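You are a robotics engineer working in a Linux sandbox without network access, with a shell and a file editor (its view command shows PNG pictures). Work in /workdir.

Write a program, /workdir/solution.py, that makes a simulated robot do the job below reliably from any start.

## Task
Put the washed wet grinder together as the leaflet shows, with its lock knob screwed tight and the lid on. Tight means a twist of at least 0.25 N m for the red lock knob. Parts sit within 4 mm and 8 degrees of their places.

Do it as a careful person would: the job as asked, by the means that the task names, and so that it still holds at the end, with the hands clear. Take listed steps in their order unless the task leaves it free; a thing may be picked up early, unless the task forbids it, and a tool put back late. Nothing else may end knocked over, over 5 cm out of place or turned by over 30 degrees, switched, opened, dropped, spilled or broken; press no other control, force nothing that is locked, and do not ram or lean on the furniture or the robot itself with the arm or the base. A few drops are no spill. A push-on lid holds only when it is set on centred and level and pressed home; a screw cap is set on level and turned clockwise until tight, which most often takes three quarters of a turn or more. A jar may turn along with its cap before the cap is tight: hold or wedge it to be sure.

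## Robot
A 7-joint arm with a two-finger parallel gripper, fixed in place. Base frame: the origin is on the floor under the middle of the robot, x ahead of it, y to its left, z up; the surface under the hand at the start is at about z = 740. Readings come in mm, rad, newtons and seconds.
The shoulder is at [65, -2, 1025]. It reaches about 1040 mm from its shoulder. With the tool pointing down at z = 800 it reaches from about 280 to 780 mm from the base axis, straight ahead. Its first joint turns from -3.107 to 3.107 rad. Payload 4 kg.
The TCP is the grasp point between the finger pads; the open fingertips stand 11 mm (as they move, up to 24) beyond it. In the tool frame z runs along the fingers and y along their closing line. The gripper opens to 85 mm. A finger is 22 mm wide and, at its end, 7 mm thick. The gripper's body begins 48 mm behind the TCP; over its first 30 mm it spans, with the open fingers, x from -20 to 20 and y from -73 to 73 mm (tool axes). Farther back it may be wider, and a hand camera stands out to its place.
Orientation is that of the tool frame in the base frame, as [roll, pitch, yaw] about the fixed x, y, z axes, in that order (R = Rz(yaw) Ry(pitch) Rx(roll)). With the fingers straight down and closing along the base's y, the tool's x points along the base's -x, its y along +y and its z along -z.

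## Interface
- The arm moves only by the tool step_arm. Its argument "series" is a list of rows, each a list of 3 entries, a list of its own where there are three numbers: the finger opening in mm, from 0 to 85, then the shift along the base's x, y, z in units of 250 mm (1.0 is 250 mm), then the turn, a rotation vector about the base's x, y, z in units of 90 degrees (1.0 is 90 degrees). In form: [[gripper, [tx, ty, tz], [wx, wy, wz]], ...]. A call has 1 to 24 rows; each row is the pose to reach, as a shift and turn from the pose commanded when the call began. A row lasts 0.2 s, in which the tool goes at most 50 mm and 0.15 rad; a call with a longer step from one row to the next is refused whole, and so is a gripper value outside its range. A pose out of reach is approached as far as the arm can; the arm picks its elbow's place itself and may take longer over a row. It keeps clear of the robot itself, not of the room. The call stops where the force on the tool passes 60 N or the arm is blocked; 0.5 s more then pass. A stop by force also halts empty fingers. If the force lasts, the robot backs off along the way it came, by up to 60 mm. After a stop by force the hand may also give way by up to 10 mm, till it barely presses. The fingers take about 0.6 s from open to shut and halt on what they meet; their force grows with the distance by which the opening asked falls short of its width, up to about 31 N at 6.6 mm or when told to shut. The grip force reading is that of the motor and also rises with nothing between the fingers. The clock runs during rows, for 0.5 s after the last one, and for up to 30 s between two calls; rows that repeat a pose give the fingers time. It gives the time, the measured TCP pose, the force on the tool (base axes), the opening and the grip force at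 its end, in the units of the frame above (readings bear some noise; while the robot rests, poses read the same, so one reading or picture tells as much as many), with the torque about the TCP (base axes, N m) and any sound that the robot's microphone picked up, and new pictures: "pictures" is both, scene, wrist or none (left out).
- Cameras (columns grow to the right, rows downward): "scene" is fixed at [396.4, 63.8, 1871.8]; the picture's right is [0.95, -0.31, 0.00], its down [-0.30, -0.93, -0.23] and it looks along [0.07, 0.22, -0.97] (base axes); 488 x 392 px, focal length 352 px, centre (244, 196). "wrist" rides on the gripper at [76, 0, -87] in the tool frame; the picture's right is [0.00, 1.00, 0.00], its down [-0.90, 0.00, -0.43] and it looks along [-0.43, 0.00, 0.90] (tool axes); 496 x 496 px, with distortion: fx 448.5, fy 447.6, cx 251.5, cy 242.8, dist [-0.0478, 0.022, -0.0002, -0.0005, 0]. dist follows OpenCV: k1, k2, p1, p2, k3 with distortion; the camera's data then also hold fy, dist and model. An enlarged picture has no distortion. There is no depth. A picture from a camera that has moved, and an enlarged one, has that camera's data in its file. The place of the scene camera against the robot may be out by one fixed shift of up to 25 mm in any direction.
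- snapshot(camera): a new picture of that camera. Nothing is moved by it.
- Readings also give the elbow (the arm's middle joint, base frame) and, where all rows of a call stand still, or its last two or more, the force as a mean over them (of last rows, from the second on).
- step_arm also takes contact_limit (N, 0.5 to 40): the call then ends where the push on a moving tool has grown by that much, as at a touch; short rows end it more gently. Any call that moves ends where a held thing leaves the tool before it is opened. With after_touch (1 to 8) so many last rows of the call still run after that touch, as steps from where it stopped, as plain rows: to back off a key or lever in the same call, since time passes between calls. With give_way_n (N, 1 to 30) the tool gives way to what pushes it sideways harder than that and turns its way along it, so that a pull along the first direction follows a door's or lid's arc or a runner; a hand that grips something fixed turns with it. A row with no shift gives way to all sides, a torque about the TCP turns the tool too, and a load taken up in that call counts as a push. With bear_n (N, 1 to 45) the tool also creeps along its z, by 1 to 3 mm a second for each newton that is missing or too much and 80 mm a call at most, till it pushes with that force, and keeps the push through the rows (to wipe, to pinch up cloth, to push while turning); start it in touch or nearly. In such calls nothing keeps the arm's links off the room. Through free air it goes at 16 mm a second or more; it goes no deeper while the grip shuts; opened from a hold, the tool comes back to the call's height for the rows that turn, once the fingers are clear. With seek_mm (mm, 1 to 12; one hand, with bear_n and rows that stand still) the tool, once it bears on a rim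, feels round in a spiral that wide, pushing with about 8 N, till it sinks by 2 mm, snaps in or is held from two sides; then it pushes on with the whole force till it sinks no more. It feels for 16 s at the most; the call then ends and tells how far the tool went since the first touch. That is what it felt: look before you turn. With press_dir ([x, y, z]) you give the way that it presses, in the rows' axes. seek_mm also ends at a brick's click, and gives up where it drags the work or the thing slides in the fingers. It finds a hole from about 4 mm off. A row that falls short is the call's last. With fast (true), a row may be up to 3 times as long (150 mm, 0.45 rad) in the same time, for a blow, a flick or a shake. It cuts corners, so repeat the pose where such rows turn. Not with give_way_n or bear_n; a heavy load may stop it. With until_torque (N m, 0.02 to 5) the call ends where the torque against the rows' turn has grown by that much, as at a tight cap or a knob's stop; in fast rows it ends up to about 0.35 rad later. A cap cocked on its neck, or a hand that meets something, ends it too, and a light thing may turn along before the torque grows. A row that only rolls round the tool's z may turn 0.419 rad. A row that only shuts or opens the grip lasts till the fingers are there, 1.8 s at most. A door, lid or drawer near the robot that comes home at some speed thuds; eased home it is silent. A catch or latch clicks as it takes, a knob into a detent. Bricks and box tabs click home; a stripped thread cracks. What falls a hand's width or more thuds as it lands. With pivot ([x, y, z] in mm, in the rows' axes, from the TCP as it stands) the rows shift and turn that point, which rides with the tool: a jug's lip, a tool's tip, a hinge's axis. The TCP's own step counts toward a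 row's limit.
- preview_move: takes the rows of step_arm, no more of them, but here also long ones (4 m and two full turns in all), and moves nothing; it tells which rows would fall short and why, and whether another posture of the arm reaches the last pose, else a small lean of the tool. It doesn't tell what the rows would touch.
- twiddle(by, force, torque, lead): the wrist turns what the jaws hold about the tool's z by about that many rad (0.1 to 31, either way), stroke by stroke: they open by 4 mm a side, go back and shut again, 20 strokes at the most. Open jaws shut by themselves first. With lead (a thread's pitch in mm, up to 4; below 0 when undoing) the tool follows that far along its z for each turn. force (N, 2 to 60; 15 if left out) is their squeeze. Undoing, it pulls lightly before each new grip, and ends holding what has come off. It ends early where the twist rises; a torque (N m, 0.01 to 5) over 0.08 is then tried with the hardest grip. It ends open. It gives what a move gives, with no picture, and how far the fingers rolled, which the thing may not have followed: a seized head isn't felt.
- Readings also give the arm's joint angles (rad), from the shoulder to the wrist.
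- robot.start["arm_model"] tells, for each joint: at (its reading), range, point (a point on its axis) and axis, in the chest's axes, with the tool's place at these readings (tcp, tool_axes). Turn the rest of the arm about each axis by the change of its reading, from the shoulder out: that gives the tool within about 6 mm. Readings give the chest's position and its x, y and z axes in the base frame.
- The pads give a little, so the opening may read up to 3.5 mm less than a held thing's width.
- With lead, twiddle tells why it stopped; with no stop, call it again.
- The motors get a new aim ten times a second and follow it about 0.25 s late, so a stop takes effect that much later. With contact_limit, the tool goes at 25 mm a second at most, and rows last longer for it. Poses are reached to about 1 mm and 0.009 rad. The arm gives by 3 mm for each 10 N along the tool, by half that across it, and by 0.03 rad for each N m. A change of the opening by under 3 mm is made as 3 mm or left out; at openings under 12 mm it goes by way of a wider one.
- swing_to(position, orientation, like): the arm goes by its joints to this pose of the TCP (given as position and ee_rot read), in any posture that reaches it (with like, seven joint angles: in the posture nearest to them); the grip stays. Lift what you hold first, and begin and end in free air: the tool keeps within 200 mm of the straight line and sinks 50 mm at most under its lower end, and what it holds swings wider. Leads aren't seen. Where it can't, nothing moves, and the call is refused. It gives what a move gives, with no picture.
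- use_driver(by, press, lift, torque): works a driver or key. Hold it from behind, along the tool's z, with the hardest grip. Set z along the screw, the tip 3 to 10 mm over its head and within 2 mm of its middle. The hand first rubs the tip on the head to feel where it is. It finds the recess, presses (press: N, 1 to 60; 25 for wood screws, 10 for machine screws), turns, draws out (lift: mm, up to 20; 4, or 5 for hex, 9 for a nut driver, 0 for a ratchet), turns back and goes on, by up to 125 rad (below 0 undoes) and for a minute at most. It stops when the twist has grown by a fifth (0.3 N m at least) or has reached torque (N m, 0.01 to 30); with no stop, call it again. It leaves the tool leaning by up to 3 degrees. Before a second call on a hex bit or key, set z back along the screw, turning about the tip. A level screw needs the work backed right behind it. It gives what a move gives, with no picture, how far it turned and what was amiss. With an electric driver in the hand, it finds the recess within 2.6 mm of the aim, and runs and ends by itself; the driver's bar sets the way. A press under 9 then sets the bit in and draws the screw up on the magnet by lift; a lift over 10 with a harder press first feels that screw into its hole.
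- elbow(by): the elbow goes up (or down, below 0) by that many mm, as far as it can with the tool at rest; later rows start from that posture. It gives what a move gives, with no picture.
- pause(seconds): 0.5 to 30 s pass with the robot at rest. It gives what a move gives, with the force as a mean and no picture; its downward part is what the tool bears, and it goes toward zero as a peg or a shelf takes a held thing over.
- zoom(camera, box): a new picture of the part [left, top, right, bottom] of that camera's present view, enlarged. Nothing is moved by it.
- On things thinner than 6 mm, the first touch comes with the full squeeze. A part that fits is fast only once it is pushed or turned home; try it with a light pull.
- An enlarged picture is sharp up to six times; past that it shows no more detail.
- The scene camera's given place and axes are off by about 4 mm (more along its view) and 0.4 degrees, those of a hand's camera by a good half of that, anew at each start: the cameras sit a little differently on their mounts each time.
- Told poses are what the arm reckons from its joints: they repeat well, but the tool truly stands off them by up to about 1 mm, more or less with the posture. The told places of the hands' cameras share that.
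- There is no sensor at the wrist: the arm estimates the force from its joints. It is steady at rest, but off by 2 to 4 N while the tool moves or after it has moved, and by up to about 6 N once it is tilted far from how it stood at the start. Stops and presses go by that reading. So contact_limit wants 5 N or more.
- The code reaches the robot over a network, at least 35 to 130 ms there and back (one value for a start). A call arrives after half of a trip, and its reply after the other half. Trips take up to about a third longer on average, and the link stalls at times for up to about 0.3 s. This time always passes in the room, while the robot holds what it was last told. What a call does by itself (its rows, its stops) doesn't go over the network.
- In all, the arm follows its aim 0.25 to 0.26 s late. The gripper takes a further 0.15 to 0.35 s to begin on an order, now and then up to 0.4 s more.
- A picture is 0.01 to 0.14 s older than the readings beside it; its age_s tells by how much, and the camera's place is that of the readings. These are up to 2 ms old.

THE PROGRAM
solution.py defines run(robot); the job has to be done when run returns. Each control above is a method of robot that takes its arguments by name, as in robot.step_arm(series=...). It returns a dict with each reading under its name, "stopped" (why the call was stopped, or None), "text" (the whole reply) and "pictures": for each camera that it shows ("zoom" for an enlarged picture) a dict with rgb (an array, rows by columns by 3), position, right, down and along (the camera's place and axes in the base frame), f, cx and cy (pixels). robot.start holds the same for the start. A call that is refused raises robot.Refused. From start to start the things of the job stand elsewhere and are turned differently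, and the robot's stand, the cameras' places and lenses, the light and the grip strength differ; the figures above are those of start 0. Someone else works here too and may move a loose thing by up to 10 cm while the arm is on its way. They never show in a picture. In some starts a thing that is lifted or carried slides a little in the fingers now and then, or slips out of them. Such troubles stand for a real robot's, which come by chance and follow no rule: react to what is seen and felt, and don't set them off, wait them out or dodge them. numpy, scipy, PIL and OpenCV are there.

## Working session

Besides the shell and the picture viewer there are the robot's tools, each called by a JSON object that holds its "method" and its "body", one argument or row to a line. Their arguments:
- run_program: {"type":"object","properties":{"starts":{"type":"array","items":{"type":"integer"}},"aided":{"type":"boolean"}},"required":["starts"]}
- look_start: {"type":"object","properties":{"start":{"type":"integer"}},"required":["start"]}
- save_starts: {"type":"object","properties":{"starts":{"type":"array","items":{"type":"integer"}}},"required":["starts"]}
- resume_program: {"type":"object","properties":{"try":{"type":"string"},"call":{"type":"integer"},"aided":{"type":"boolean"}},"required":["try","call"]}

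Start 0 reads:
t: 0.0
position: [170.5, 335.0, 1102.8]
ee_rot: [-3.142, 0.0, 3.142]
wrist_force: [0.2, 0.2, -0.1]
moment: [-0.05, 0.02, 0.02]
grip_width: 85.1
finger_force: 0.2
joint angles: [1.248, 0.094, -0.002, 1.576, 0.0, 1.471, 1.892]
elbow: [77.9, 35.8, 1444.1]
chest position: [-0.1, -0.2, 1024.8]
chest axes: [[1.0, 0.0, 0.0], [0.0, 1.0, 0.0], [0.0, 0.0, 1.0]]
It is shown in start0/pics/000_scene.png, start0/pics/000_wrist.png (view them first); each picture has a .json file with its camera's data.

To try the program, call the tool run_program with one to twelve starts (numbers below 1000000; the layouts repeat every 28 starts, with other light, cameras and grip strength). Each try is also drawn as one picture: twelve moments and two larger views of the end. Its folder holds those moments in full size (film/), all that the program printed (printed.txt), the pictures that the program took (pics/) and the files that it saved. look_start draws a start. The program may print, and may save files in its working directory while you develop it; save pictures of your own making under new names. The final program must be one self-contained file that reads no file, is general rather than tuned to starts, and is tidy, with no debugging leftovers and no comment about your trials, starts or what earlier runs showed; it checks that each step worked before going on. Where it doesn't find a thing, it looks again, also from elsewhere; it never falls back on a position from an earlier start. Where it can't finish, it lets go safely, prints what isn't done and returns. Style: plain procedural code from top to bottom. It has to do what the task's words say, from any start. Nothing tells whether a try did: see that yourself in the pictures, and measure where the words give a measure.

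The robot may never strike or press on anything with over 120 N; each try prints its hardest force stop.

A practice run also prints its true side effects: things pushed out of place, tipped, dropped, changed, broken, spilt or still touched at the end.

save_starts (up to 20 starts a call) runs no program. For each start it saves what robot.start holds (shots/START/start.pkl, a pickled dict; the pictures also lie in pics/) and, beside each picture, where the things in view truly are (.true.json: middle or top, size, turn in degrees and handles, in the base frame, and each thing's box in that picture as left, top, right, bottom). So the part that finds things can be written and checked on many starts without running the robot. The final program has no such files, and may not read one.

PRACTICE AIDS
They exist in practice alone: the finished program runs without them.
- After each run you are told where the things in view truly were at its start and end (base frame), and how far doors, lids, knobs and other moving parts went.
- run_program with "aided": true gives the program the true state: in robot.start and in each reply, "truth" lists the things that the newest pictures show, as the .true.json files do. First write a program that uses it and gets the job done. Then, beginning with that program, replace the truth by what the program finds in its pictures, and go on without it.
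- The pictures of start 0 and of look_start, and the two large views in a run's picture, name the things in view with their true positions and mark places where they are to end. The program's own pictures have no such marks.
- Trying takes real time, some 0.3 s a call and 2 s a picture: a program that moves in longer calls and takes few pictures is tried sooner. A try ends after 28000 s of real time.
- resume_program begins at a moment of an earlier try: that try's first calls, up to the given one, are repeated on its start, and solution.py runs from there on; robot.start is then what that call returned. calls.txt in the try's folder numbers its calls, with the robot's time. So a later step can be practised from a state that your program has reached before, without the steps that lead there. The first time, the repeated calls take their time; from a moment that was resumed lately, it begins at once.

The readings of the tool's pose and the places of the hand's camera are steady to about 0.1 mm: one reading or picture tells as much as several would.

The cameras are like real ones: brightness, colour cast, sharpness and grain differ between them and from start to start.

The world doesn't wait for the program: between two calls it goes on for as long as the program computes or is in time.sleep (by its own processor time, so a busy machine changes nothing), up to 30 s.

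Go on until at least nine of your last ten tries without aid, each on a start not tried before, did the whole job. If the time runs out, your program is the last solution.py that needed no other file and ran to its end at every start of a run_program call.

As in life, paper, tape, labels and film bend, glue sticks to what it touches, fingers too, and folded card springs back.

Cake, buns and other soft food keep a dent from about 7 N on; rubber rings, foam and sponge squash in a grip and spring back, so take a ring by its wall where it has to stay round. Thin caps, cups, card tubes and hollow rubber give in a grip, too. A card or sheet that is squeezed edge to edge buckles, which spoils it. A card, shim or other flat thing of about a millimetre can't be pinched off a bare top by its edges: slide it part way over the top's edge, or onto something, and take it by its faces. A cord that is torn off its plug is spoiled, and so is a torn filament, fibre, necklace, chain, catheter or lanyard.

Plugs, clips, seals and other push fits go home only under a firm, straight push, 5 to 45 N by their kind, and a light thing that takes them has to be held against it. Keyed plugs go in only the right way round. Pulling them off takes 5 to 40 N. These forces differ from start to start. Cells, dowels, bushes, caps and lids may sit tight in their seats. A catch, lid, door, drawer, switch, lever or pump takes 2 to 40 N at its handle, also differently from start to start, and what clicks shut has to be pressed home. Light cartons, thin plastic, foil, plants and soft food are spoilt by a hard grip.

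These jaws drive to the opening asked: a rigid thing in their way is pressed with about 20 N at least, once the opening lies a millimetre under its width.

```bash
cd /workdir; ls -laR . | head -50; cat start0/pics/*.json; nproc; python3 -c "import cv2, scipy, numpy; print(cv2.__version__, scipy.__version__, numpy.__version__)"
```

```text
.:
total 16
drwxr-xr-x  4 agent agent 4096 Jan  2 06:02 .
drwxr-xr-x 22 root  root  4096 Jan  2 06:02 ..
drwxr-xr-x  2 agent agent 4096 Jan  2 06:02 pics
drwxr-xr-x  3 agent agent 4096 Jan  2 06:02 start0

./pics:
total 8
drwxr-xr-x 2 agent agent 4096 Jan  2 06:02 .
drwxr-xr-x 4 agent agent 4096 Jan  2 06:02 ..

./start0:
total 12
drwxr-xr-x 3 agent agent 4096 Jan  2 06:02 .
drwxr-xr-x 4 agent agent 4096 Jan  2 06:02 ..
drwxr-xr-x 2 agent agent 4096 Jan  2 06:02 pics

./start0/pics:
total 668
drwxr-xr-x 2 agent agent   4096 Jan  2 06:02 .
drwxr-xr-x 3 agent agent   4096 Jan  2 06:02 ..
-rw-r--r-- 1 agent agent    195 Jan  1  1970 000_scene.json
-rw-r--r-- 1 agent agent 308745 Jan  1  1970 000_scene.png
-rw-r--r-- 1 agent agent    265 Jan  1  1970 000_wrist.json
-rw-r--r-- 1 agent agent 353464 Jan  1  1970 000_wrist.png
{"position": [396.4, 63.8, 1871.8], "right": [0.9522, -0.3056, 0.0], "down": [-0.2977, -0.9275, -0.2261], "along": [0.0691, 0.2153, -0.9741], "f": 352.0, "cx": 244.0, "cy": 196.0, "age_s": 0.041}{"position": [95.4, 334.5, 1190.4], "right": [-0.0001, 1.0, 0.0], "down": [0.9024, 0.0002, 0.4309], "along": [0.4309, 0.0, -0.9024], "f": 448.5, "cx": 251.5, "cy": 242.8, "fy": 447.6, "dist": [-0.0478, 0.022, -0.0002, -0.0005, 0], "model": "radial", "age_s": 0.024}2
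4.12.0 1.16.1 2.3.5
```

View /workdir/start0/pics/000_scene.png

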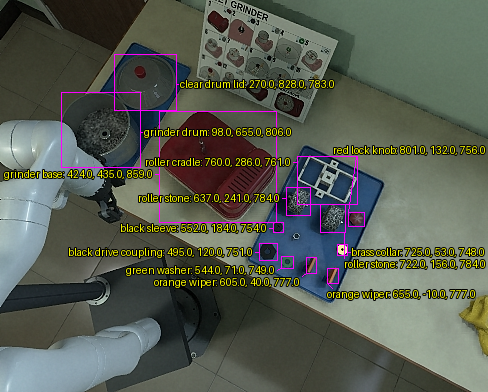

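View /workdir/start0/pics/000_wrist.png

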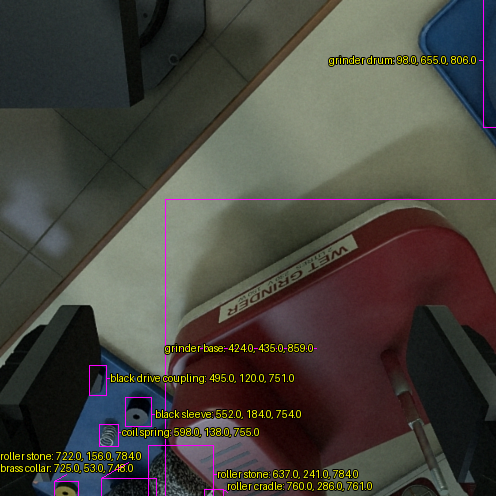

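{"method": "save_starts", "body": {
  "starts": [0,1,2,3,4,5,6,7,8,9,10,11,12,13,14,15,16,17,18,19]
}}

```text
shots/0: start.pkl, pics/000_scene.true.json, pics/000_wrist.true.json
shots/1: start.pkl, pics/000_scene.true.json, pics/000_wrist.true.json
shots/2: start.pkl, pics/000_scene.true.json, pics/000_wrist.true.json
shots/3: start.pkl, pics/000_scene.true.json, pics/000_wrist.true.json
shots/4: start.pkl, pics/000_scene.true.json, pics/000_wrist.true.json
shots/5: start.pkl, pics/000_scene.true.json, pics/000_wrist.true.json
shots/6: start.pkl, pics/000_scene.true.json, pics/000_wrist.true.json
shots/7: start.pkl, pics/000_scene.true.json, pics/000_wrist.true.json
shots/8: start.pkl, pics/000_scene.true.json, pics/000_wrist.true.json
shots/9: start.pkl, pics/000_scene.true.json, pics/000_wrist.true.json
shots/10: start.pkl, pics/000_scene.true.json, pics/000_wrist.true.json
shots/11: start.pkl, pics/000_scene.true.json, pics/000_wrist.true.json
shots/12: start.pkl, pics/000_scene.true.json, pics/000_wrist.true.json
shots/13: start.pkl, pics/000_scene.true.json, pics/000_wrist.true.json
shots/14: start.pkl, pics/000_scene.true.json, pics/000_wrist.true.json
shots/15: start.pkl, pics/000_scene.true.json, pics/000_wrist.true.json
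shots/16: start.pkl, pics/000_scene.true.json, pics/000_wrist.true.json
shots/17: start.pkl, pics/000_scene.true.json, pics/000_wrist.true.json
shots/18: start.pkl, pics/000_scene.true.json, pics/000_wrist.true.json
shots/19: start.pkl, pics/000_scene.true.json, pics/000_wrist.true.json
```

{"method": "look_start", "body": {
  "start": 1
}}

```text
t: 0.0
position: [459.5, -25.5, 1117.6]
ee_rot: [-3.14, 0.002, 3.142]
wrist_force: [0.3, 0.2, 0.4]
moment: [-0.05, 0.02, 0.0]
grip_width: 85.3
finger_force: 0.1
joint angles: [0.878, 0.559, 1.656, 1.426, -0.565, 1.735, -2.454]
elbow: [215.1, 167.9, 1378.0]
chest position: [-0.1, -0.1, 1024.8]
chest axes: [[1.0, 0.0, 0.0], [0.0, 1.0, 0.0], [0.0, 0.0, 1.0]]
pictures: runs/002_start1/pics/000_scene.png, runs/002_start1/pics/000_wrist.png
```

```bash
cd /workdir; cat shots/0/pics/000_scene.true.json; echo; python3 -c "
import pickle
d=pickle.load(open('shots/0/start.pkl','rb'))
for k,v in d.items():
    if k!='pictures': print(k, repr(v)[:2500])
print({k:(v if k!='rgb' else v.shape) for k,v in d['pictures']['scene'].items()})
print({k:(v if k!='rgb' else v.shape) for k,v in d['pictures']['wrist'].items()})
"; ls shots/0/pics
```

```text
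{"time_s": 0.0, "things": [{"name": "grinder base", "centre": [424.0, 435.0, 859.0], "size": [340.0, 240.0, 239.0], "yaw": -57.0, "tilt": 0, "foot_top_z": [740.0, 979.0], "box": [159, 111, 276, 222]}, {"name": "black drive coupling", "centre": [495.0, 120.0, 751.0], "size": [50.0, 58.0, 15.0], "yaw": -45.0, "tilt": 0, "foot_top_z": [744.0, 759.0], "box": [259, 243, 277, 260]}, {"name": "grinder drum", "centre": [98.0, 655.0, 806.0], "size": [214.0, 214.0, 125.0], "yaw": -45.0, "tilt": 0, "foot_top_z": [744.0, 869.0], "box": [61, 92, 140, 167]}, {"name": "green washer", "centre": [544.0, 71.0, 749.0], "size": [36.0, 34.0, 10.0], "yaw": -45.0, "tilt": 0, "foot_top_z": [744.0, 754.0], "box": [281, 256, 293, 268]}, {"name": "roller cradle", "centre": [760.0, 286.0, 761.0], "size": [176.0, 138.0, 34.0], "yaw": -45.0, "tilt": 0, "foot_top_z": [744.0, 778.0], "box": [297, 156, 357, 204]}, {"name": "black sleeve", "centre": [552.0, 184.0, 754.0], "size": [30.0, 29.0, 20.0], "yaw": -45.0, "tilt": 0, "foot_top_z": [744.0, 764.0], "box": [273, 222, 283, 232]}, {"name": "coil spring", "centre": [598.0, 138.0, 755.0], "size": [18.0, 18.0, 22.0], "yaw": -45.0, "tilt": 0, "foot_top_z": [744.0, 766.0]}, {"name": "brass collar", "centre": [725.0, 53.0, 748.0], "size": [32.0, 30.0, 9.0], "yaw": -45.0, "tilt": 0, "foot_top_z": [744.0, 753.0], "box": [337, 244, 347, 255]}, {"name": "clear drum lid", "centre": [270.0, 828.0, 783.0], "size": [217.0, 217.0, 78.0], "yaw": -45.0, "tilt": 0, "foot_top_z": [744.0, 822.0], "box": [114, 54, 176, 110]}, {"name": "roller stone", "centre": [637.0, 241.0, 784.0], "size": [70.0, 80.0, 80.0], "yaw": -45.0, "tilt": 1, "foot_top_z": [743.0, 824.0], "box": [286, 187, 310, 215]}, {"name": "orange wiper", "centre": [605.0, 40.0, 777.0], "size": [8.0, 50.0, 66.0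], "yaw": -45.0, "tilt": 0, "foot_top_z": [744.0, 810.0], "box": [306, 257, 316, 273]}, {"name": "roller stone", "centre": [722.0, 156.0, 784.0], "size": [70.0, 80.0, 80.0], "yaw": -45.0, "tilt": 1, "foot_top_z": [743.0, 824.0], "box": [320, 204, 345, 232]}, {"name": "orange wiper", "centre": [655.0, -10.0, 777.0], "size": [8.0, 50.0, 66.0], "yaw": -45.0, "tilt": 0, "foot_top_z": [744.0, 810.0], "box": [327, 268, 338, 283]}, {"name": "red lock knob", "centre": [801.0, 132.0, 756.0], "size": [44.0, 44.0, 25.0], "yaw": -45.0, "tilt": 0, "foot_top_z": [744.0, 769.0], "box": [348, 212, 364, 226]}]}
stopped None
text 't: 0.0\nposition: [170.5, 335.0, 1102.8]\nee_rot: [-3.142, 0.0, 3.142]\nwrist_force: [0.2, 0.2, -0.1]\nmoment: [-0.05, 0.02, 0.02]\ngrip_width: 85.1\nfinger_force: 0.2\njoint angles: [1.248, 0.094, -0.002, 1.576, 0.0, 1.471, 1.892]\nelbow: [77.9, 35.8, 1444.1]\nchest position: [-0.1, -0.2, 1024.8]\nchest axes: [[1.0, 0.0, 0.0], [0.0, 1.0, 0.0], [0.0, 0.0, 1.0]]'
t 0.0
position [170.5, 335.0, 1102.8]
ee_rot [-3.142, 0.0, 3.142]
wrist_force [0.2, 0.2, -0.1]
moment [-0.05, 0.02, 0.02]
grip_width 85.1
finger_force 0.2
joint angles [1.248, 0.094, -0.002, 1.576, 0.0, 1.471, 1.892]
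elbow [77.9, 35.8, 1444.1]
chest position [-0.1, -0.2, 1024.8]
chest axes [[1.0, 0.0, 0.0], [0.0, 1.0, 0.0], [0.0, 0.0, 1.0]]
arm_model {'at': [1.24791, 0.09477, -0.00087, 1.57621, 0.00017, 1.47079, 1.89246], 'range': [[-3.05433, 3.05433], [-2.19911, 2.19911], [-3.05433, 3.05433], [0.03491, 2.53073], [-3.05433, 3.05433], [-2.04204, 2.04204], [-3.05433, 3.05433]], 'point': [[60.0, 0.0, -128.4], [65.1, -1.7, 0.0], [77.5, 15.1, 209.4], [77.7, 36.0, 418.9], [137.3, 234.8, 398.0], [170.5, 334.8, 387.5], [170.4, 334.9, 220.0]], 'axis': [[0.0, 0.0, 1.0], [-0.9483, 0.3174, 0.0], [-0.03, -0.0897, -0.9955], [-0.9486, 0.3165, 0.0001], [-0.3149, -0.9439, 0.0999], [-0.9486, 0.3165, -0.0001], [-0.0001, 0.0, 1.0]], 'slides': [False, False, False, False, False, False, False], 'tcp': [170.4, 334.9, 78.0], 'tool_axes': [[-1.0, 0.0004, -0.0001], [0.0004, 1.0, 0.0], [0.0001, 0.0, -1.0]]}
{'position': array([ 396.4,   63.8, 1871.8]), 'right': array([ 0.9522, -0.3056,  0.    ]), 'down': array([-0.2977, -0.9275, -0.2261]), 'along': array([ 0.0691,  0.2153, -0.9741]), 'f': 352.0, 'cx': 244.0, 'cy': 196.0, 'age_s': 0.041, 'rgb': (392, 488, 3)}
{'position': array([  95.4,  334.5, 1190.4]), 'right': array([-1.e-04,  1.e+00,  0.e+00]), 'down': array([9.024e-01, 2.000e-04, 4.309e-01]), 'along': array([ 0.4309,  0.    , -0.9024]), 'f': 448.5, 'cx': 251.5, 'cy': 242.8, 'fy': 447.6, 'dist': array([-0.0478,  0.022 , -0.0002, -0.0005,  0.    ]), 'model': 'radial', 'age_s': 0.024, 'rgb': (496, 496, 3)}
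000_scene.json
000_scene.png
000_scene.true.json
000_wrist.json
000_wrist.png
000_wrist.true.json
```

View /workdir/runs/002_start1/pics/000_scene.png

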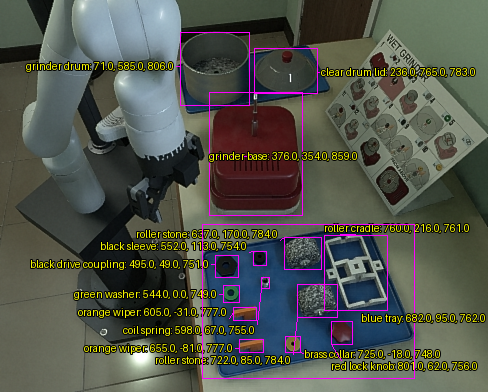

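View /workdir/runs/002_start1/pics/000_wrist.png

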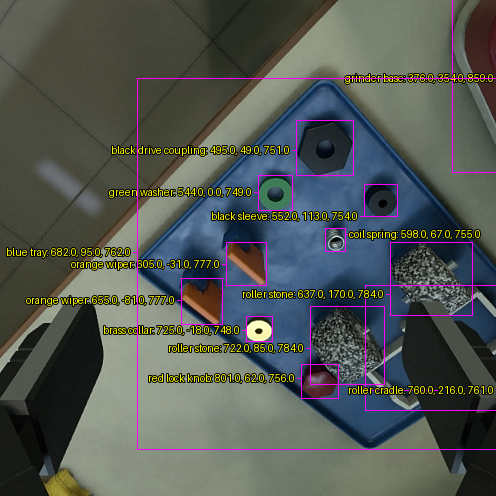

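{"method": "save_starts", "body": {
  "starts": [20,21,22,23,24,25,26,27,28,29]
}}

```text
shots/20: start.pkl, pics/000_scene.true.json, pics/000_wrist.true.json
shots/21: start.pkl, pics/000_scene.true.json, pics/000_wrist.true.json
shots/22: start.pkl, pics/000_scene.true.json, pics/000_wrist.true.json
shots/23: start.pkl, pics/000_scene.true.json, pics/000_wrist.true.json
shots/24: start.pkl, pics/000_scene.true.json, pics/000_wrist.true.json
shots/25: start.pkl, pics/000_scene.true.json, pics/000_wrist.true.json
shots/26: start.pkl, pics/000_scene.true.json, pics/000_wrist.true.json
shots/27: start.pkl, pics/000_scene.true.json, pics/000_wrist.true.json
shots/28: start.pkl, pics/000_scene.true.json, pics/000_wrist.true.json
shots/29: start.pkl, pics/000_scene.true.json, pics/000_wrist.true.json
```

```bash
cd /workdir; cat > tools_list.py <<'E'
import pickle, json, numpy as np, cv2, glob, os
ims=[]
for s in range(30):
    if not os.path.exists(f'shots/{s}'): continue
    d=pickle.load(open(f'shots/{s}/start.pkl','rb'))
    t=json.load(open(f'shots/{s}/pics/000_scene.true.json'))['things']+json.load(open(f'shots/{s}/pics/000_wrist.true.json'))['things']
    seen={}
    for x in t: seen[(x['name'],tuple(x['centre']))]=x
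    print(s,d['position'],d['chest position'],'cam',d['pictures']['scene']['position'],d['pictures']['scene']['f'],d['pictures']['scene']['rgb'].shape, d['pictures']['wrist']['f'])
    print('    ','; '.join(f"{k[0].split()[-1]} {int(k[1][0])},{int(k[1][1])},{int(k[1][2])} y{int(v['yaw'])}" for k,v in sorted(seen.items())))
    ims.append(cv2.resize(d['pictures']['scene']['rgb'],(488,392)))
while len(ims)%12: ims.append(ims[0]*0)
for k in range(len(ims)//12):
    m=np.vstack([np.hstack(ims[k*12+r*4:k*12+r*4+4]) for r in range(3)])
    cv2.imwrite(f'pics/m{k}.png',m[...,::-1])
E
sleep 45; python3 tools_list.py
```

```text
0 [170.5, 335.0, 1102.8] [-0.1, -0.2, 1024.8] cam [ 396.4   63.8 1871.8] 352.0 (392, 488, 3) 448.5
     coupling 495,120,751 y-45; sleeve 552,184,754 y-45; collar 725,53,748 y-45; lid 270,828,783 y-45; spring 598,138,755 y-45; washer 544,71,749 y-45; base 424,435,859 y-57; drum 98,655,806 y-45; wiper 605,40,777 y-45; wiper 655,-10,777 y-45; knob 801,132,756 y-45; cradle 760,286,761 y-45; stone 637,241,784 y-45; stone 722,156,784 y-45
1 [459.5, -25.5, 1117.6] [-0.1, -0.1, 1024.8] cam [ 761.5 -258.8 1645.5] 402.9 (392, 488, 3) 448.5
     coupling 495,49,751 y-45; sleeve 552,113,754 y-45; tray 682,95,762 y-45; collar 725,-18,748 y-45; lid 236,765,783 y-43; spring 598,67,755 y-45; washer 544,0,749 y-45; base 376,354,859 y-55; drum 71,585,806 y-43; wiper 605,-31,777 y-45; wiper 655,-81,777 y-45; knob 801,62,756 y-45; cradle 760,216,761 y-45; stone 637,170,784 y-45; stone 722,85,784 y-45
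2 [398.3, 229.7, 1117.7] [-0.1, 0.1, 1024.8] cam [-302.9  453.1 1737.7] 394.9 (392, 488, 3) 448.5
     coupling 387,159,751 y-44; sleeve 442,224,754 y-44; tray 573,209,762 y-44; collar 618,97,748 y-44; lid 169,858,783 y-47; spring 489,179,755 y-44; washer 437,111,749 y-44; base 272,486,859 y-50; drum -9,691,806 y-47; wiper 499,81,777 y-44; wiper 549,33,777 y-44; knob 692,178,756 y-44; cradle 648,331,761 y-44; stone 526,283,784 y-44; stone 612,200,784 y-44
3 [372.3, 54.6, 1139.7] [0.1, 0.3, 1024.7] cam [ 344.7   58.6 1905.7] 431.8 (392, 488, 3) 448.5
     coupling 485,-265,751 y-90; sleeve 570,-260,754 y-90; collar 600,-475,748 y-90; lid 792,404,783 y-92; spring 570,-325,755 y-90; washer 485,-335,749 y-90; base 648,27,859 y-86; drum 548,413,806 y-92; wiper 506,-470,777 y-90; wiper 506,-400,777 y-90; knob 710,-473,756 y-90; cradle 790,-335,761 y-90; stone 671,-400,784 y-90; stone 671,-280,784 y-90
4 [203.5, 413.2, 1087.7] [-0.0, -0.1, 1024.8] cam [ 346.3  282.9 1903.4] 361.4 (392, 488, 3) 448.5
     coupling 495,207,751 y-47; sleeve 553,269,754 y-47; collar 723,134,748 y-47; lid 259,862,783 y-44; spring 598,222,755 y-47; washer 543,156,749 y-47; base 415,495,859 y-35; drum 89,687,806 y-44; wiper 603,123,777 y-47; wiper 651,72,777 y-47; knob 801,211,756 y-47; cradle 765,366,761 y-47; stone 640,324,784 y-47; stone 723,236,784 y-47
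5 [425.4, -46.6, 1138.3] [-0.1, 0.2, 1024.7] cam [ 297.   147.9 1897.8] 347.4 (392, 488, 3) 448.5
     coupling 389,156,751 y-45; sleeve 445,219,754 y-45; collar 619,88,748 y-45; lid 128,829,783 y-48; spring 491,173,755 y-45; washer 438,106,749 y-45; base 291,475,859 y-35; drum -53,665,806 y-48; wiper 499,75,777 y-45; wiper 549,25,777 y-45; knob 695,168,756 y-45; cradle 654,322,761 y-45; stone 531,276,784 y-45; stone 616,191,784 y-45
6 [303.7, 345.5, 1079.5] [-0.0, 0.1, 1024.9] cam [ 408.2   46.7 1879.4] 349.4 (392, 488, 3) 448.5
     coupling 438,139,751 y-47; sleeve 496,200,754 y-47; collar 665,64,748 y-47; lid 157,813,783 y-46; washer 486,87,749 y-47; base 299,419,859 y-33; drum -18,644,806 y-46; wiper 545,54,777 y-47; wiper 593,3,777 y-47; knob 744,141,756 y-47; cradle 708,296,761 y-47; stone 583,255,784 y-47; stone 665,167,784 y-47
7 [378.6, -273.6, 1083.4] [0.2, 0.1, 1024.8] cam [ 175.3 -190.2 1923.3] 391.7 (392, 488, 3) 448.5
     coupling 125,-437,751 y-134; sleeve 190,-492,754 y-134; collar 63,-668,748 y-134; lid 816,-145,783 y-134; spring 145,-539,755 y-134; washer 77,-487,749 y-134; base 406,-313,859 y-154; drum 641,24,806 y-134; wiper -1,-599,777 y-134; wiper 47,-549,777 y-134; knob 144,-742,756 y-134; cradle 298,-698,761 y-134; stone 166,-662,784 y-134; stone 249,-575,784 y-134
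8 [458.9, 34.6, 1068.3] [-0.1, -0.0, 1024.9] cam [ 852.3 -568.  1826.4] 538.5 (392, 488, 3) 448.5
     coupling 495,49,751 y-45; sleeve 552,113,754 y-45; tray 682,95,762 y-45; collar 725,-18,748 y-45; lid 244,759,783 y-43; spring 598,67,755 y-45; washer 544,0,749 y-45; base 381,329,859 y-39; drum 78,580,806 y-43; wiper 605,-31,777 y-45; wiper 655,-81,777 y-45; knob 801,62,756 y-45; cradle 760,216,761 y-45; stone 637,170,784 y-45; stone 722,85,784 y-45
9 [450.9, -144.8, 1039.3] [-0.0, -0.1, 1024.9] cam [ 233.6  242.9 1925.6] 415.9 (392, 488, 3) 448.5
     coupling 495,120,751 y-45; sleeve 552,184,754 y-45; collar 725,53,748 y-45; lid 223,814,783 y-45; spring 598,138,755 y-45; washer 544,71,749 y-45; base 360,417,859 y-62; drum 52,641,806 y-45; wiper 605,40,777 y-45; wiper 655,-10,777 y-45; knob 801,132,756 y-45; cradle 760,286,761 y-45; stone 637,241,784 y-45; stone 722,156,784 y-45
10 [334.3, 315.6, 1079.0] [-0.1, 0.0, 1024.7] cam [ 194.2  308.7 1916.3] 367.4 (392, 488, 3) 448.5
     coupling 503,133,751 y-46; sleeve 561,195,754 y-46; collar 731,60,748 y-46; lid 221,813,783 y-44; spring 606,148,755 y-46; washer 551,82,749 y-46; base 396,456,859 y-58; drum 51,638,806 y-44; wiper 611,49,777 y-46; wiper 660,-1,777 y-46; knob 809,138,756 y-46; cradle 771,293,761 y-46; stone 647,250,784 y-46; stone 730,163,784 y-46
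11 [244.1, 286.7, 1108.1] [-0.1, -0.0, 1024.9] cam [ 208.1  189.4 1880.1] 414.8 (392, 488, 3) 448.5
     coupling 532,150,751 y-43; sleeve 586,216,754 y-43; collar 764,91,748 y-43; lid 275,843,783 y-44; spring 634,171,755 y-43; washer 583,103,749 y-43; base 423,470,859 y-32; drum 105,668,806 y-44; wiper 645,74,777 y-43; wiper 696,26,777 y-43; knob 838,173,756 y-43; cradle 791,325,761 y-43; stone 670,276,784 y-43; stone 757,194,784 y-43
12 [447.8, -103.9, 1095.7] [-0.2, -0.1, 1025.0] cam [ 274.9  214.  1927.4] 419.9 (392, 488, 3) 448.5
     coupling 495,49,751 y-45; sleeve 552,113,754 y-45; collar 725,-18,748 y-45; lid 272,768,783 y-50; spring 598,67,755 y-45; washer 544,0,749 y-45; base 395,351,859 y-56; drum 85,612,806 y-50; wiper 605,-31,777 y-45; wiper 655,-81,777 y-45; knob 801,62,756 y-45; cradle 760,216,761 y-45; stone 637,170,784 y-45; stone 722,85,784 y-45
13 [364.3, 93.0, 1141.6] [0.0, 0.1, 1024.7] cam [ 423.8  -27.  1866.1] 360.5 (392, 488, 3) 448.5
     coupling 495,49,751 y-45; sleeve 552,113,754 y-45; collar 725,-18,748 y-45; lid 271,762,783 y-47; spring 598,67,755 y-45; washer 544,0,749 y-45; base 394,341,859 y-46; drum 92,597,806 y-47; wiper 605,-31,777 y-45; wiper 655,-81,777 y-45; knob 801,62,756 y-45; cradle 760,216,761 y-45; stone 637,170,784 y-45; stone 722,85,784 y-45
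14 [437.8, 140.7, 1108.5] [0.1, -0.0, 1024.8] cam [ 439.3  155.6 1897.6] 343.7 (392, 488, 3) 448.5
     coupling 529,156,751 y-44; sleeve 584,220,754 y-44; collar 760,93,748 y-44; lid 285,874,783 y-39; spring 631,175,755 y-44; washer 579,107,749 y-44; base 408,502,859 y-44; drum 130,685,806 y-39; wiper 641,77,777 y-44; wiper 691,28,777 y-44; knob 835,173,756 y-44; cradle 791,327,761 y-44; stone 668,279,784 y-44; stone 755,195,784 y-44
15 [199.8, 318.0, 1130.2] [-0.1, -0.1, 1025.0] cam [ 391.7   61.3 1855.2] 373.6 (392, 488, 3) 448.5
     coupling 543,175,751 y-47; sleeve 602,236,754 y-47; collar 770,99,748 y-47; lid 286,839,783 y-45; spring 646,189,755 y-47; washer 590,123,749 y-47; base 442,453,859 y-52; drum 113,667,806 y-45; wiper 650,90,777 y-47; wiper 697,39,777 y-47; knob 849,175,756 y-47; cradle 814,331,761 y-47; stone 689,290,784 y-47; stone 770,202,784 y-47
16 [275.3, 367.8, 1075.9] [-0.1, 0.1, 1024.6] cam [ 297.7  231.1 1905.8] 353.4 (392, 488, 3) 448.5
     coupling 456,159,751 y-45; sleeve 513,222,754 y-45; collar 685,91,748 y-45; lid 223,839,783 y-48; washer 505,109,749 y-45; base 347,485,859 y-49; drum 41,676,806 y-48; wiper 566,78,777 y-45; wiper 615,28,777 y-45; knob 762,170,756 y-45; cradle 722,324,761 y-45; stone 598,279,784 y-45; stone 683,194,784 y-45
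17 [225.2, -301.7, 1118.6] [-0.0, 0.1, 1024.8] cam [ 229.6 -206.4 1887.7] 372.6 (392, 488, 3) 448.5
     coupling 385,-365,751 y-90; sleeve 470,-360,754 y-90; collar 500,-575,748 y-90; lid 719,294,783 y-91; spring 470,-425,755 y-90; washer 385,-435,749 y-90; base 491,-76,859 y-99; drum 476,299,806 y-91; wiper 406,-570,777 y-90; wiper 406,-500,777 y-90; knob 610,-573,756 y-90; cradle 690,-435,761 y-90; stone 571,-500,784 y-90; stone 571,-380,784 y-90
18 [138.4, 439.7, 1087.2] [-0.1, -0.1, 1024.8] cam [ 344.5   95.9 1868.7] 370.9 (392, 488, 3) 448.5
     coupling 501,189,751 y-43; sleeve 556,254,754 y-43; collar 733,128,748 y-43; lid 235,873,783 y-48; spring 603,209,755 y-43; washer 552,140,749 y-43; base 405,485,859 y-27; drum 55,709,806 y-48; wiper 614,111,777 y-43; wiper 665,63,777 y-43; knob 807,209,756 y-43; cradle 762,362,761 y-43; stone 640,313,784 y-43; stone 727,231,784 y-43
19 [279.5, 251.4, 1135.4] [-0.0, 0.1, 1024.8] cam [  90.1  222.6 2242.5] 538.5 (392, 488, 3) 448.5
     coupling 503,126,751 y-45; sleeve 559,190,754 y-45; collar 734,60,748 y-45; lid 252,844,783 y-42; spring 606,144,755 y-45; washer 553,77,749 y-45; base 392,453,859 y-43; drum 88,663,806 y-42; wiper 614,46,777 y-45; wiper 664,-3,777 y-45; knob 809,140,756 y-45; cradle 767,294,761 y-45; stone 644,248,784 y-45; stone 730,163,784 y-45
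20 [349.2, -299.6, 1110.0] [-0.1, -0.0, 1024.9] cam [ 392.4 -799.5 1410.1] 411.1 (392, 488, 3) 448.5
     coupling 448,-221,751 y-89; sleeve 532,-214,754 y-89; tray 615,-317,762 y-89; collar 567,-428,748 y-89; lid 721,444,783 y-91; spring 534,-279,755 y-89; washer 449,-291,749 y-89; base 533,63,859 y-77; drum 477,446,806 y-91; wiper 472,-355,777 y-89; wiper 473,-425,777 y-89; knob 677,-424,756 y-89; cradle 754,-284,761 y-89; stone 633,-231,784 y-89; stone 636,-351,784 y-89
21 [357.1, -274.3, 1116.6] [-0.1, -0.1, 1024.8] cam [ 227.3  132.8 2212.6] 538.5 (392, 488, 3) 448.5
     coupling 170,-402,751 y-135; sleeve 234,-458,754 y-135; collar 104,-632,748 y-135; lid 864,-142,783 y-136; spring 188,-504,755 y-135; washer 121,-451,749 y-135; base 449,-271,859 y-126; drum 695,35,806 y-136; wiper 41,-562,777 y-135; wiper 90,-512,777 y-135; knob 183,-708,756 y-135; cradle 337,-666,761 y-135; stone 207,-628,784 y-135; stone 292,-543,784 y-135
22 [374.7, -32.9, 1124.6] [0.0, 0.4, 1024.8] cam [ 247.4  226.3 1924.2] 425.9 (392, 488, 3) 448.5
     coupling 458,97,751 y-47; sleeve 517,158,754 y-47; collar 685,21,748 y-47; lid 208,791,783 y-42; spring 561,111,755 y-47; washer 505,46,749 y-47; base 372,416,859 y-68; drum 44,611,806 y-42; wiper 565,12,777 y-47; wiper 612,-39,777 y-47; knob 764,97,756 y-47; cradle 729,253,761 y-47; stone 604,212,784 y-47; stone 685,124,784 y-47
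23 [388.8, 207.0, 1123.0] [-0.1, -0.0, 1024.6] cam [ 327.6  164.7 1913.6] 362.2 (392, 488, 3) 448.5
     coupling 495,120,751 y-45; sleeve 552,184,754 y-45; collar 725,53,748 y-45; lid 256,814,783 y-50; spring 598,138,755 y-45; washer 544,71,749 y-45; base 377,447,859 y-53; drum 69,657,806 y-50; wiper 605,40,777 y-45; wiper 655,-10,777 y-45; knob 801,132,756 y-45; cradle 760,286,761 y-45; stone 637,241,784 y-45; stone 722,156,784 y-45
24 [252.6, 384.0, 1052.1] [-0.0, 0.1, 1024.9] cam [ 227.   198.7 1904.6] 405.4 (392, 488, 3) 448.5
     coupling 499,124,751 y-46; sleeve 557,186,754 y-46; collar 727,51,748 y-46; lid 264,840,783 y-46; spring 602,139,755 y-46; washer 547,73,749 y-46; base 402,432,859 y-45; drum 88,671,806 y-46; wiper 607,41,777 y-46; wiper 656,-10,777 y-46; knob 806,129,756 y-46; cradle 768,284,761 y-46; stone 644,241,784 y-46; stone 727,154,784 y-46
25 [329.3, -337.8, 1081.7] [0.1, -0.0, 1024.7] cam [ 298.9  227.  1890.2] 372.1 (392, 488, 3) 448.5
     coupling 382,-264,751 y-91; sleeve 467,-260,754 y-91; tray 546,-366,762 y-91; collar 494,-475,748 y-91; lid 688,397,783 y-88; spring 466,-325,755 y-91; washer 381,-334,749 y-91; base 535,44,859 y-81; drum 444,390,806 y-88; wiper 400,-469,777 y-91; wiper 401,-399,777 y-91; knob 604,-475,756 y-91; cradle 686,-338,761 y-91; stone 566,-401,784 y-91; stone 567,-281,784 y-91
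26 [455.1, -65.3, 1051.1] [0.0, -0.1, 1024.8] cam [ 396.2  130.6 1873.5] 406.0 (392, 488, 3) 448.5
     coupling 424,191,751 y-45; sleeve 481,255,754 y-45; collar 654,124,748 y-45; lid 153,867,783 y-45; spring 527,209,755 y-45; washer 474,141,749 y-45; base 304,480,859 y-62; drum -18,693,806 y-45; wiper 535,110,777 y-45; wiper 584,61,777 y-45; knob 730,203,756 y-45; cradle 689,357,761 y-45; stone 566,312,784 y-45; stone 651,227,784 y-45
27 [286.7, 331.7, 1039.8] [0.2, 0.1, 1024.8] cam [ 134.1  143.8 1889.2] 398.1 (392, 488, 3) 448.5
     coupling 530,14,751 y-45; sleeve 587,78,754 y-45; tray 173,610,746 y-46; collar 760,-53,748 y-45; lid 261,694,783 y-46; spring 633,32,755 y-45; washer 580,-35,749 y-45; base 429,314,859 y-35; drum 84,526,806 y-46; wiper 641,-66,777 y-45; wiper 690,-116,777 y-45; knob 837,26,756 y-45; cradle 795,180,761 y-45; stone 672,135,784 y-45; stone 757,50,784 y-45
28 [420.3, 186.3, 1090.8] [0.0, 0.2, 1024.7] cam [ 373.9  121.1 1889.7] 345.6 (392, 488, 3) 448.5
     coupling 495,120,751 y-45; sleeve 552,184,754 y-45; tray 682,166,762 y-45; collar 725,53,748 y-45; lid 270,828,783 y-45; spring 598,138,755 y-45; washer 544,71,749 y-45; base 424,435,859 y-57; drum 98,655,806 y-45; wiper 605,40,777 y-45; wiper 655,-10,777 y-45; knob 801,132,756 y-45; cradle 760,286,761 y-45; stone 637,241,784 y-45; stone 722,156,784 y-45
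29 [437.6, 141.4, 1052.2] [-0.1, -0.1, 1024.8] cam [ 114.1 -156.8 2175.2] 538.5 (392, 488, 3) 448.5
     coupling 495,49,751 y-45; sleeve 552,113,754 y-45; tray 682,95,762 y-45; collar 725,-18,748 y-45; lid 236,765,783 y-43; spring 598,67,755 y-45; washer 544,0,749 y-45; base 376,354,859 y-55; drum 71,585,806 y-43; wiper 605,-31,777 y-45; wiper 655,-81,777 y-45; knob 801,62,756 y-45; cradle 760,216,761 y-45; stone 637,170,784 y-45; stone 722,85,784 y-45
```

View /workdir/pics/m0.png

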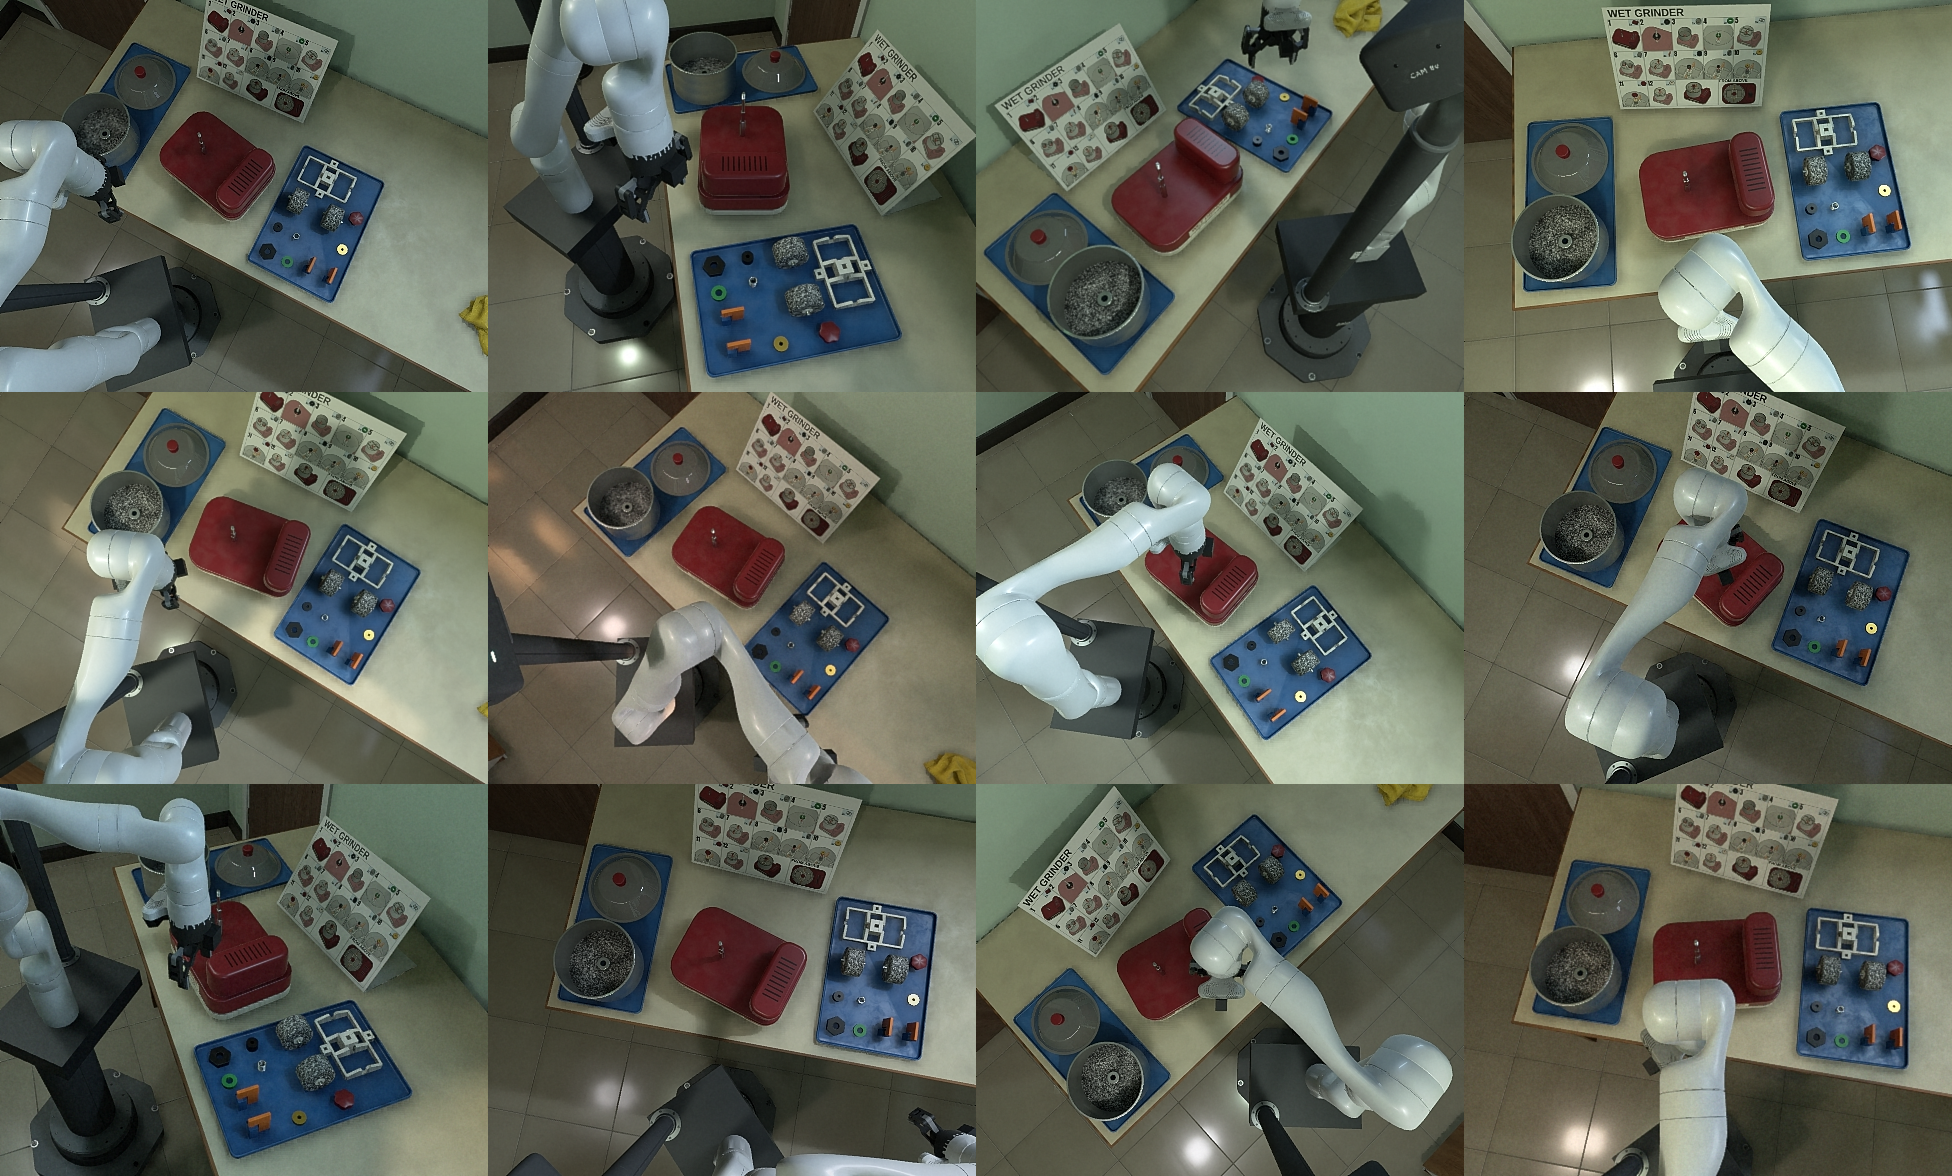

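View /workdir/pics/m1.png

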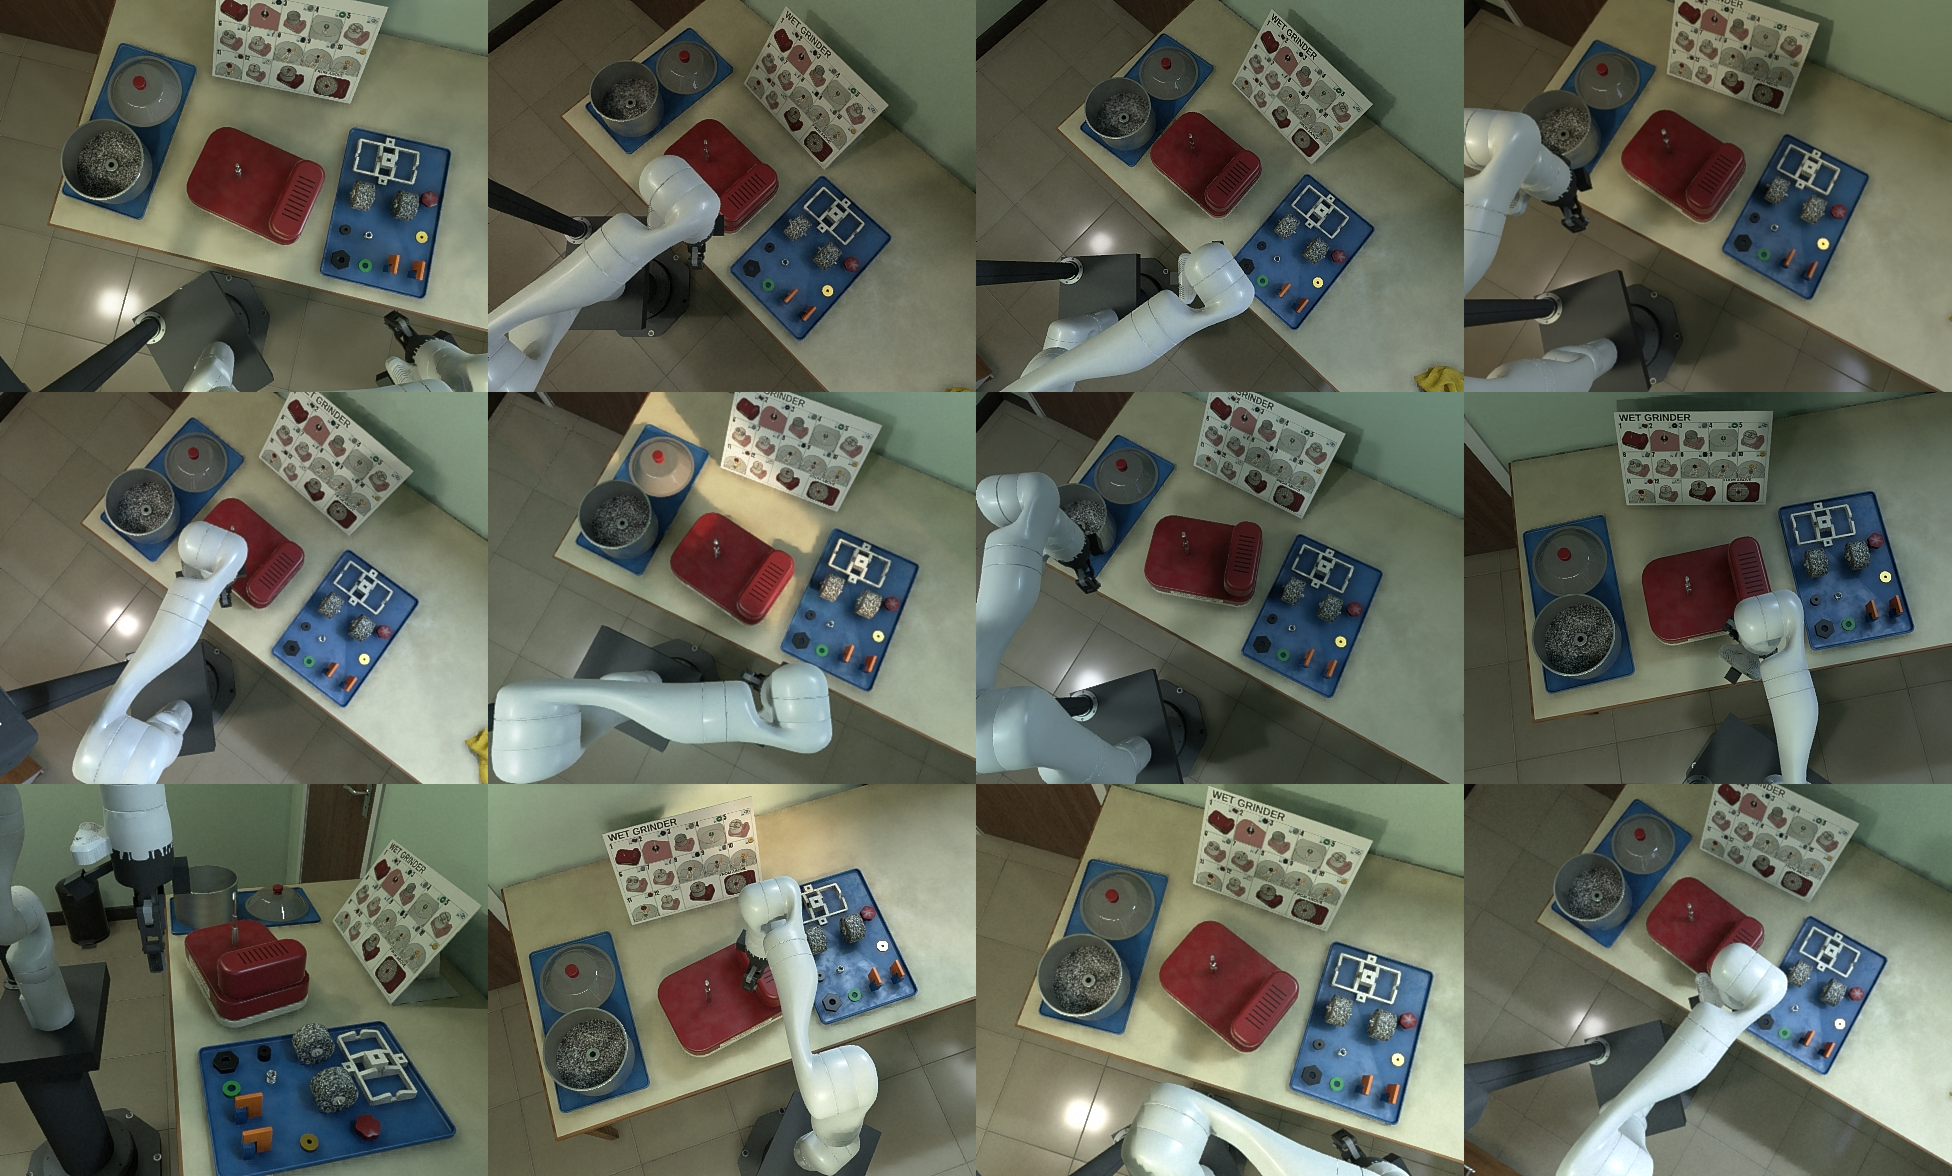

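```bash
cd /workdir; cat > solution.py <<'E'
import numpy as np, cv2
def save(name,p):
    cv2.imwrite(name+'.png',p['rgb'][...,::-1])
def run(robot):
    print([m for m in dir(robot) if not m.startswith('_')])
    for i,b in enumerate([[135,0,315,115],[135,10,225,70],[220,10,310,70],[135,40,225,115],[220,40,310,115],[310,100,450,265],[40,110,160,290],[170,125,320,245]]):
        r=robot.zoom(camera='scene',box=b)
        p=r['pictures']['zoom']
        print({k:(v if k!='rgb' else v.shape) for k,v in p.items()})
        save('z%d'%i,p)
    print(r['text'])
E
```

```text
(no output)
```

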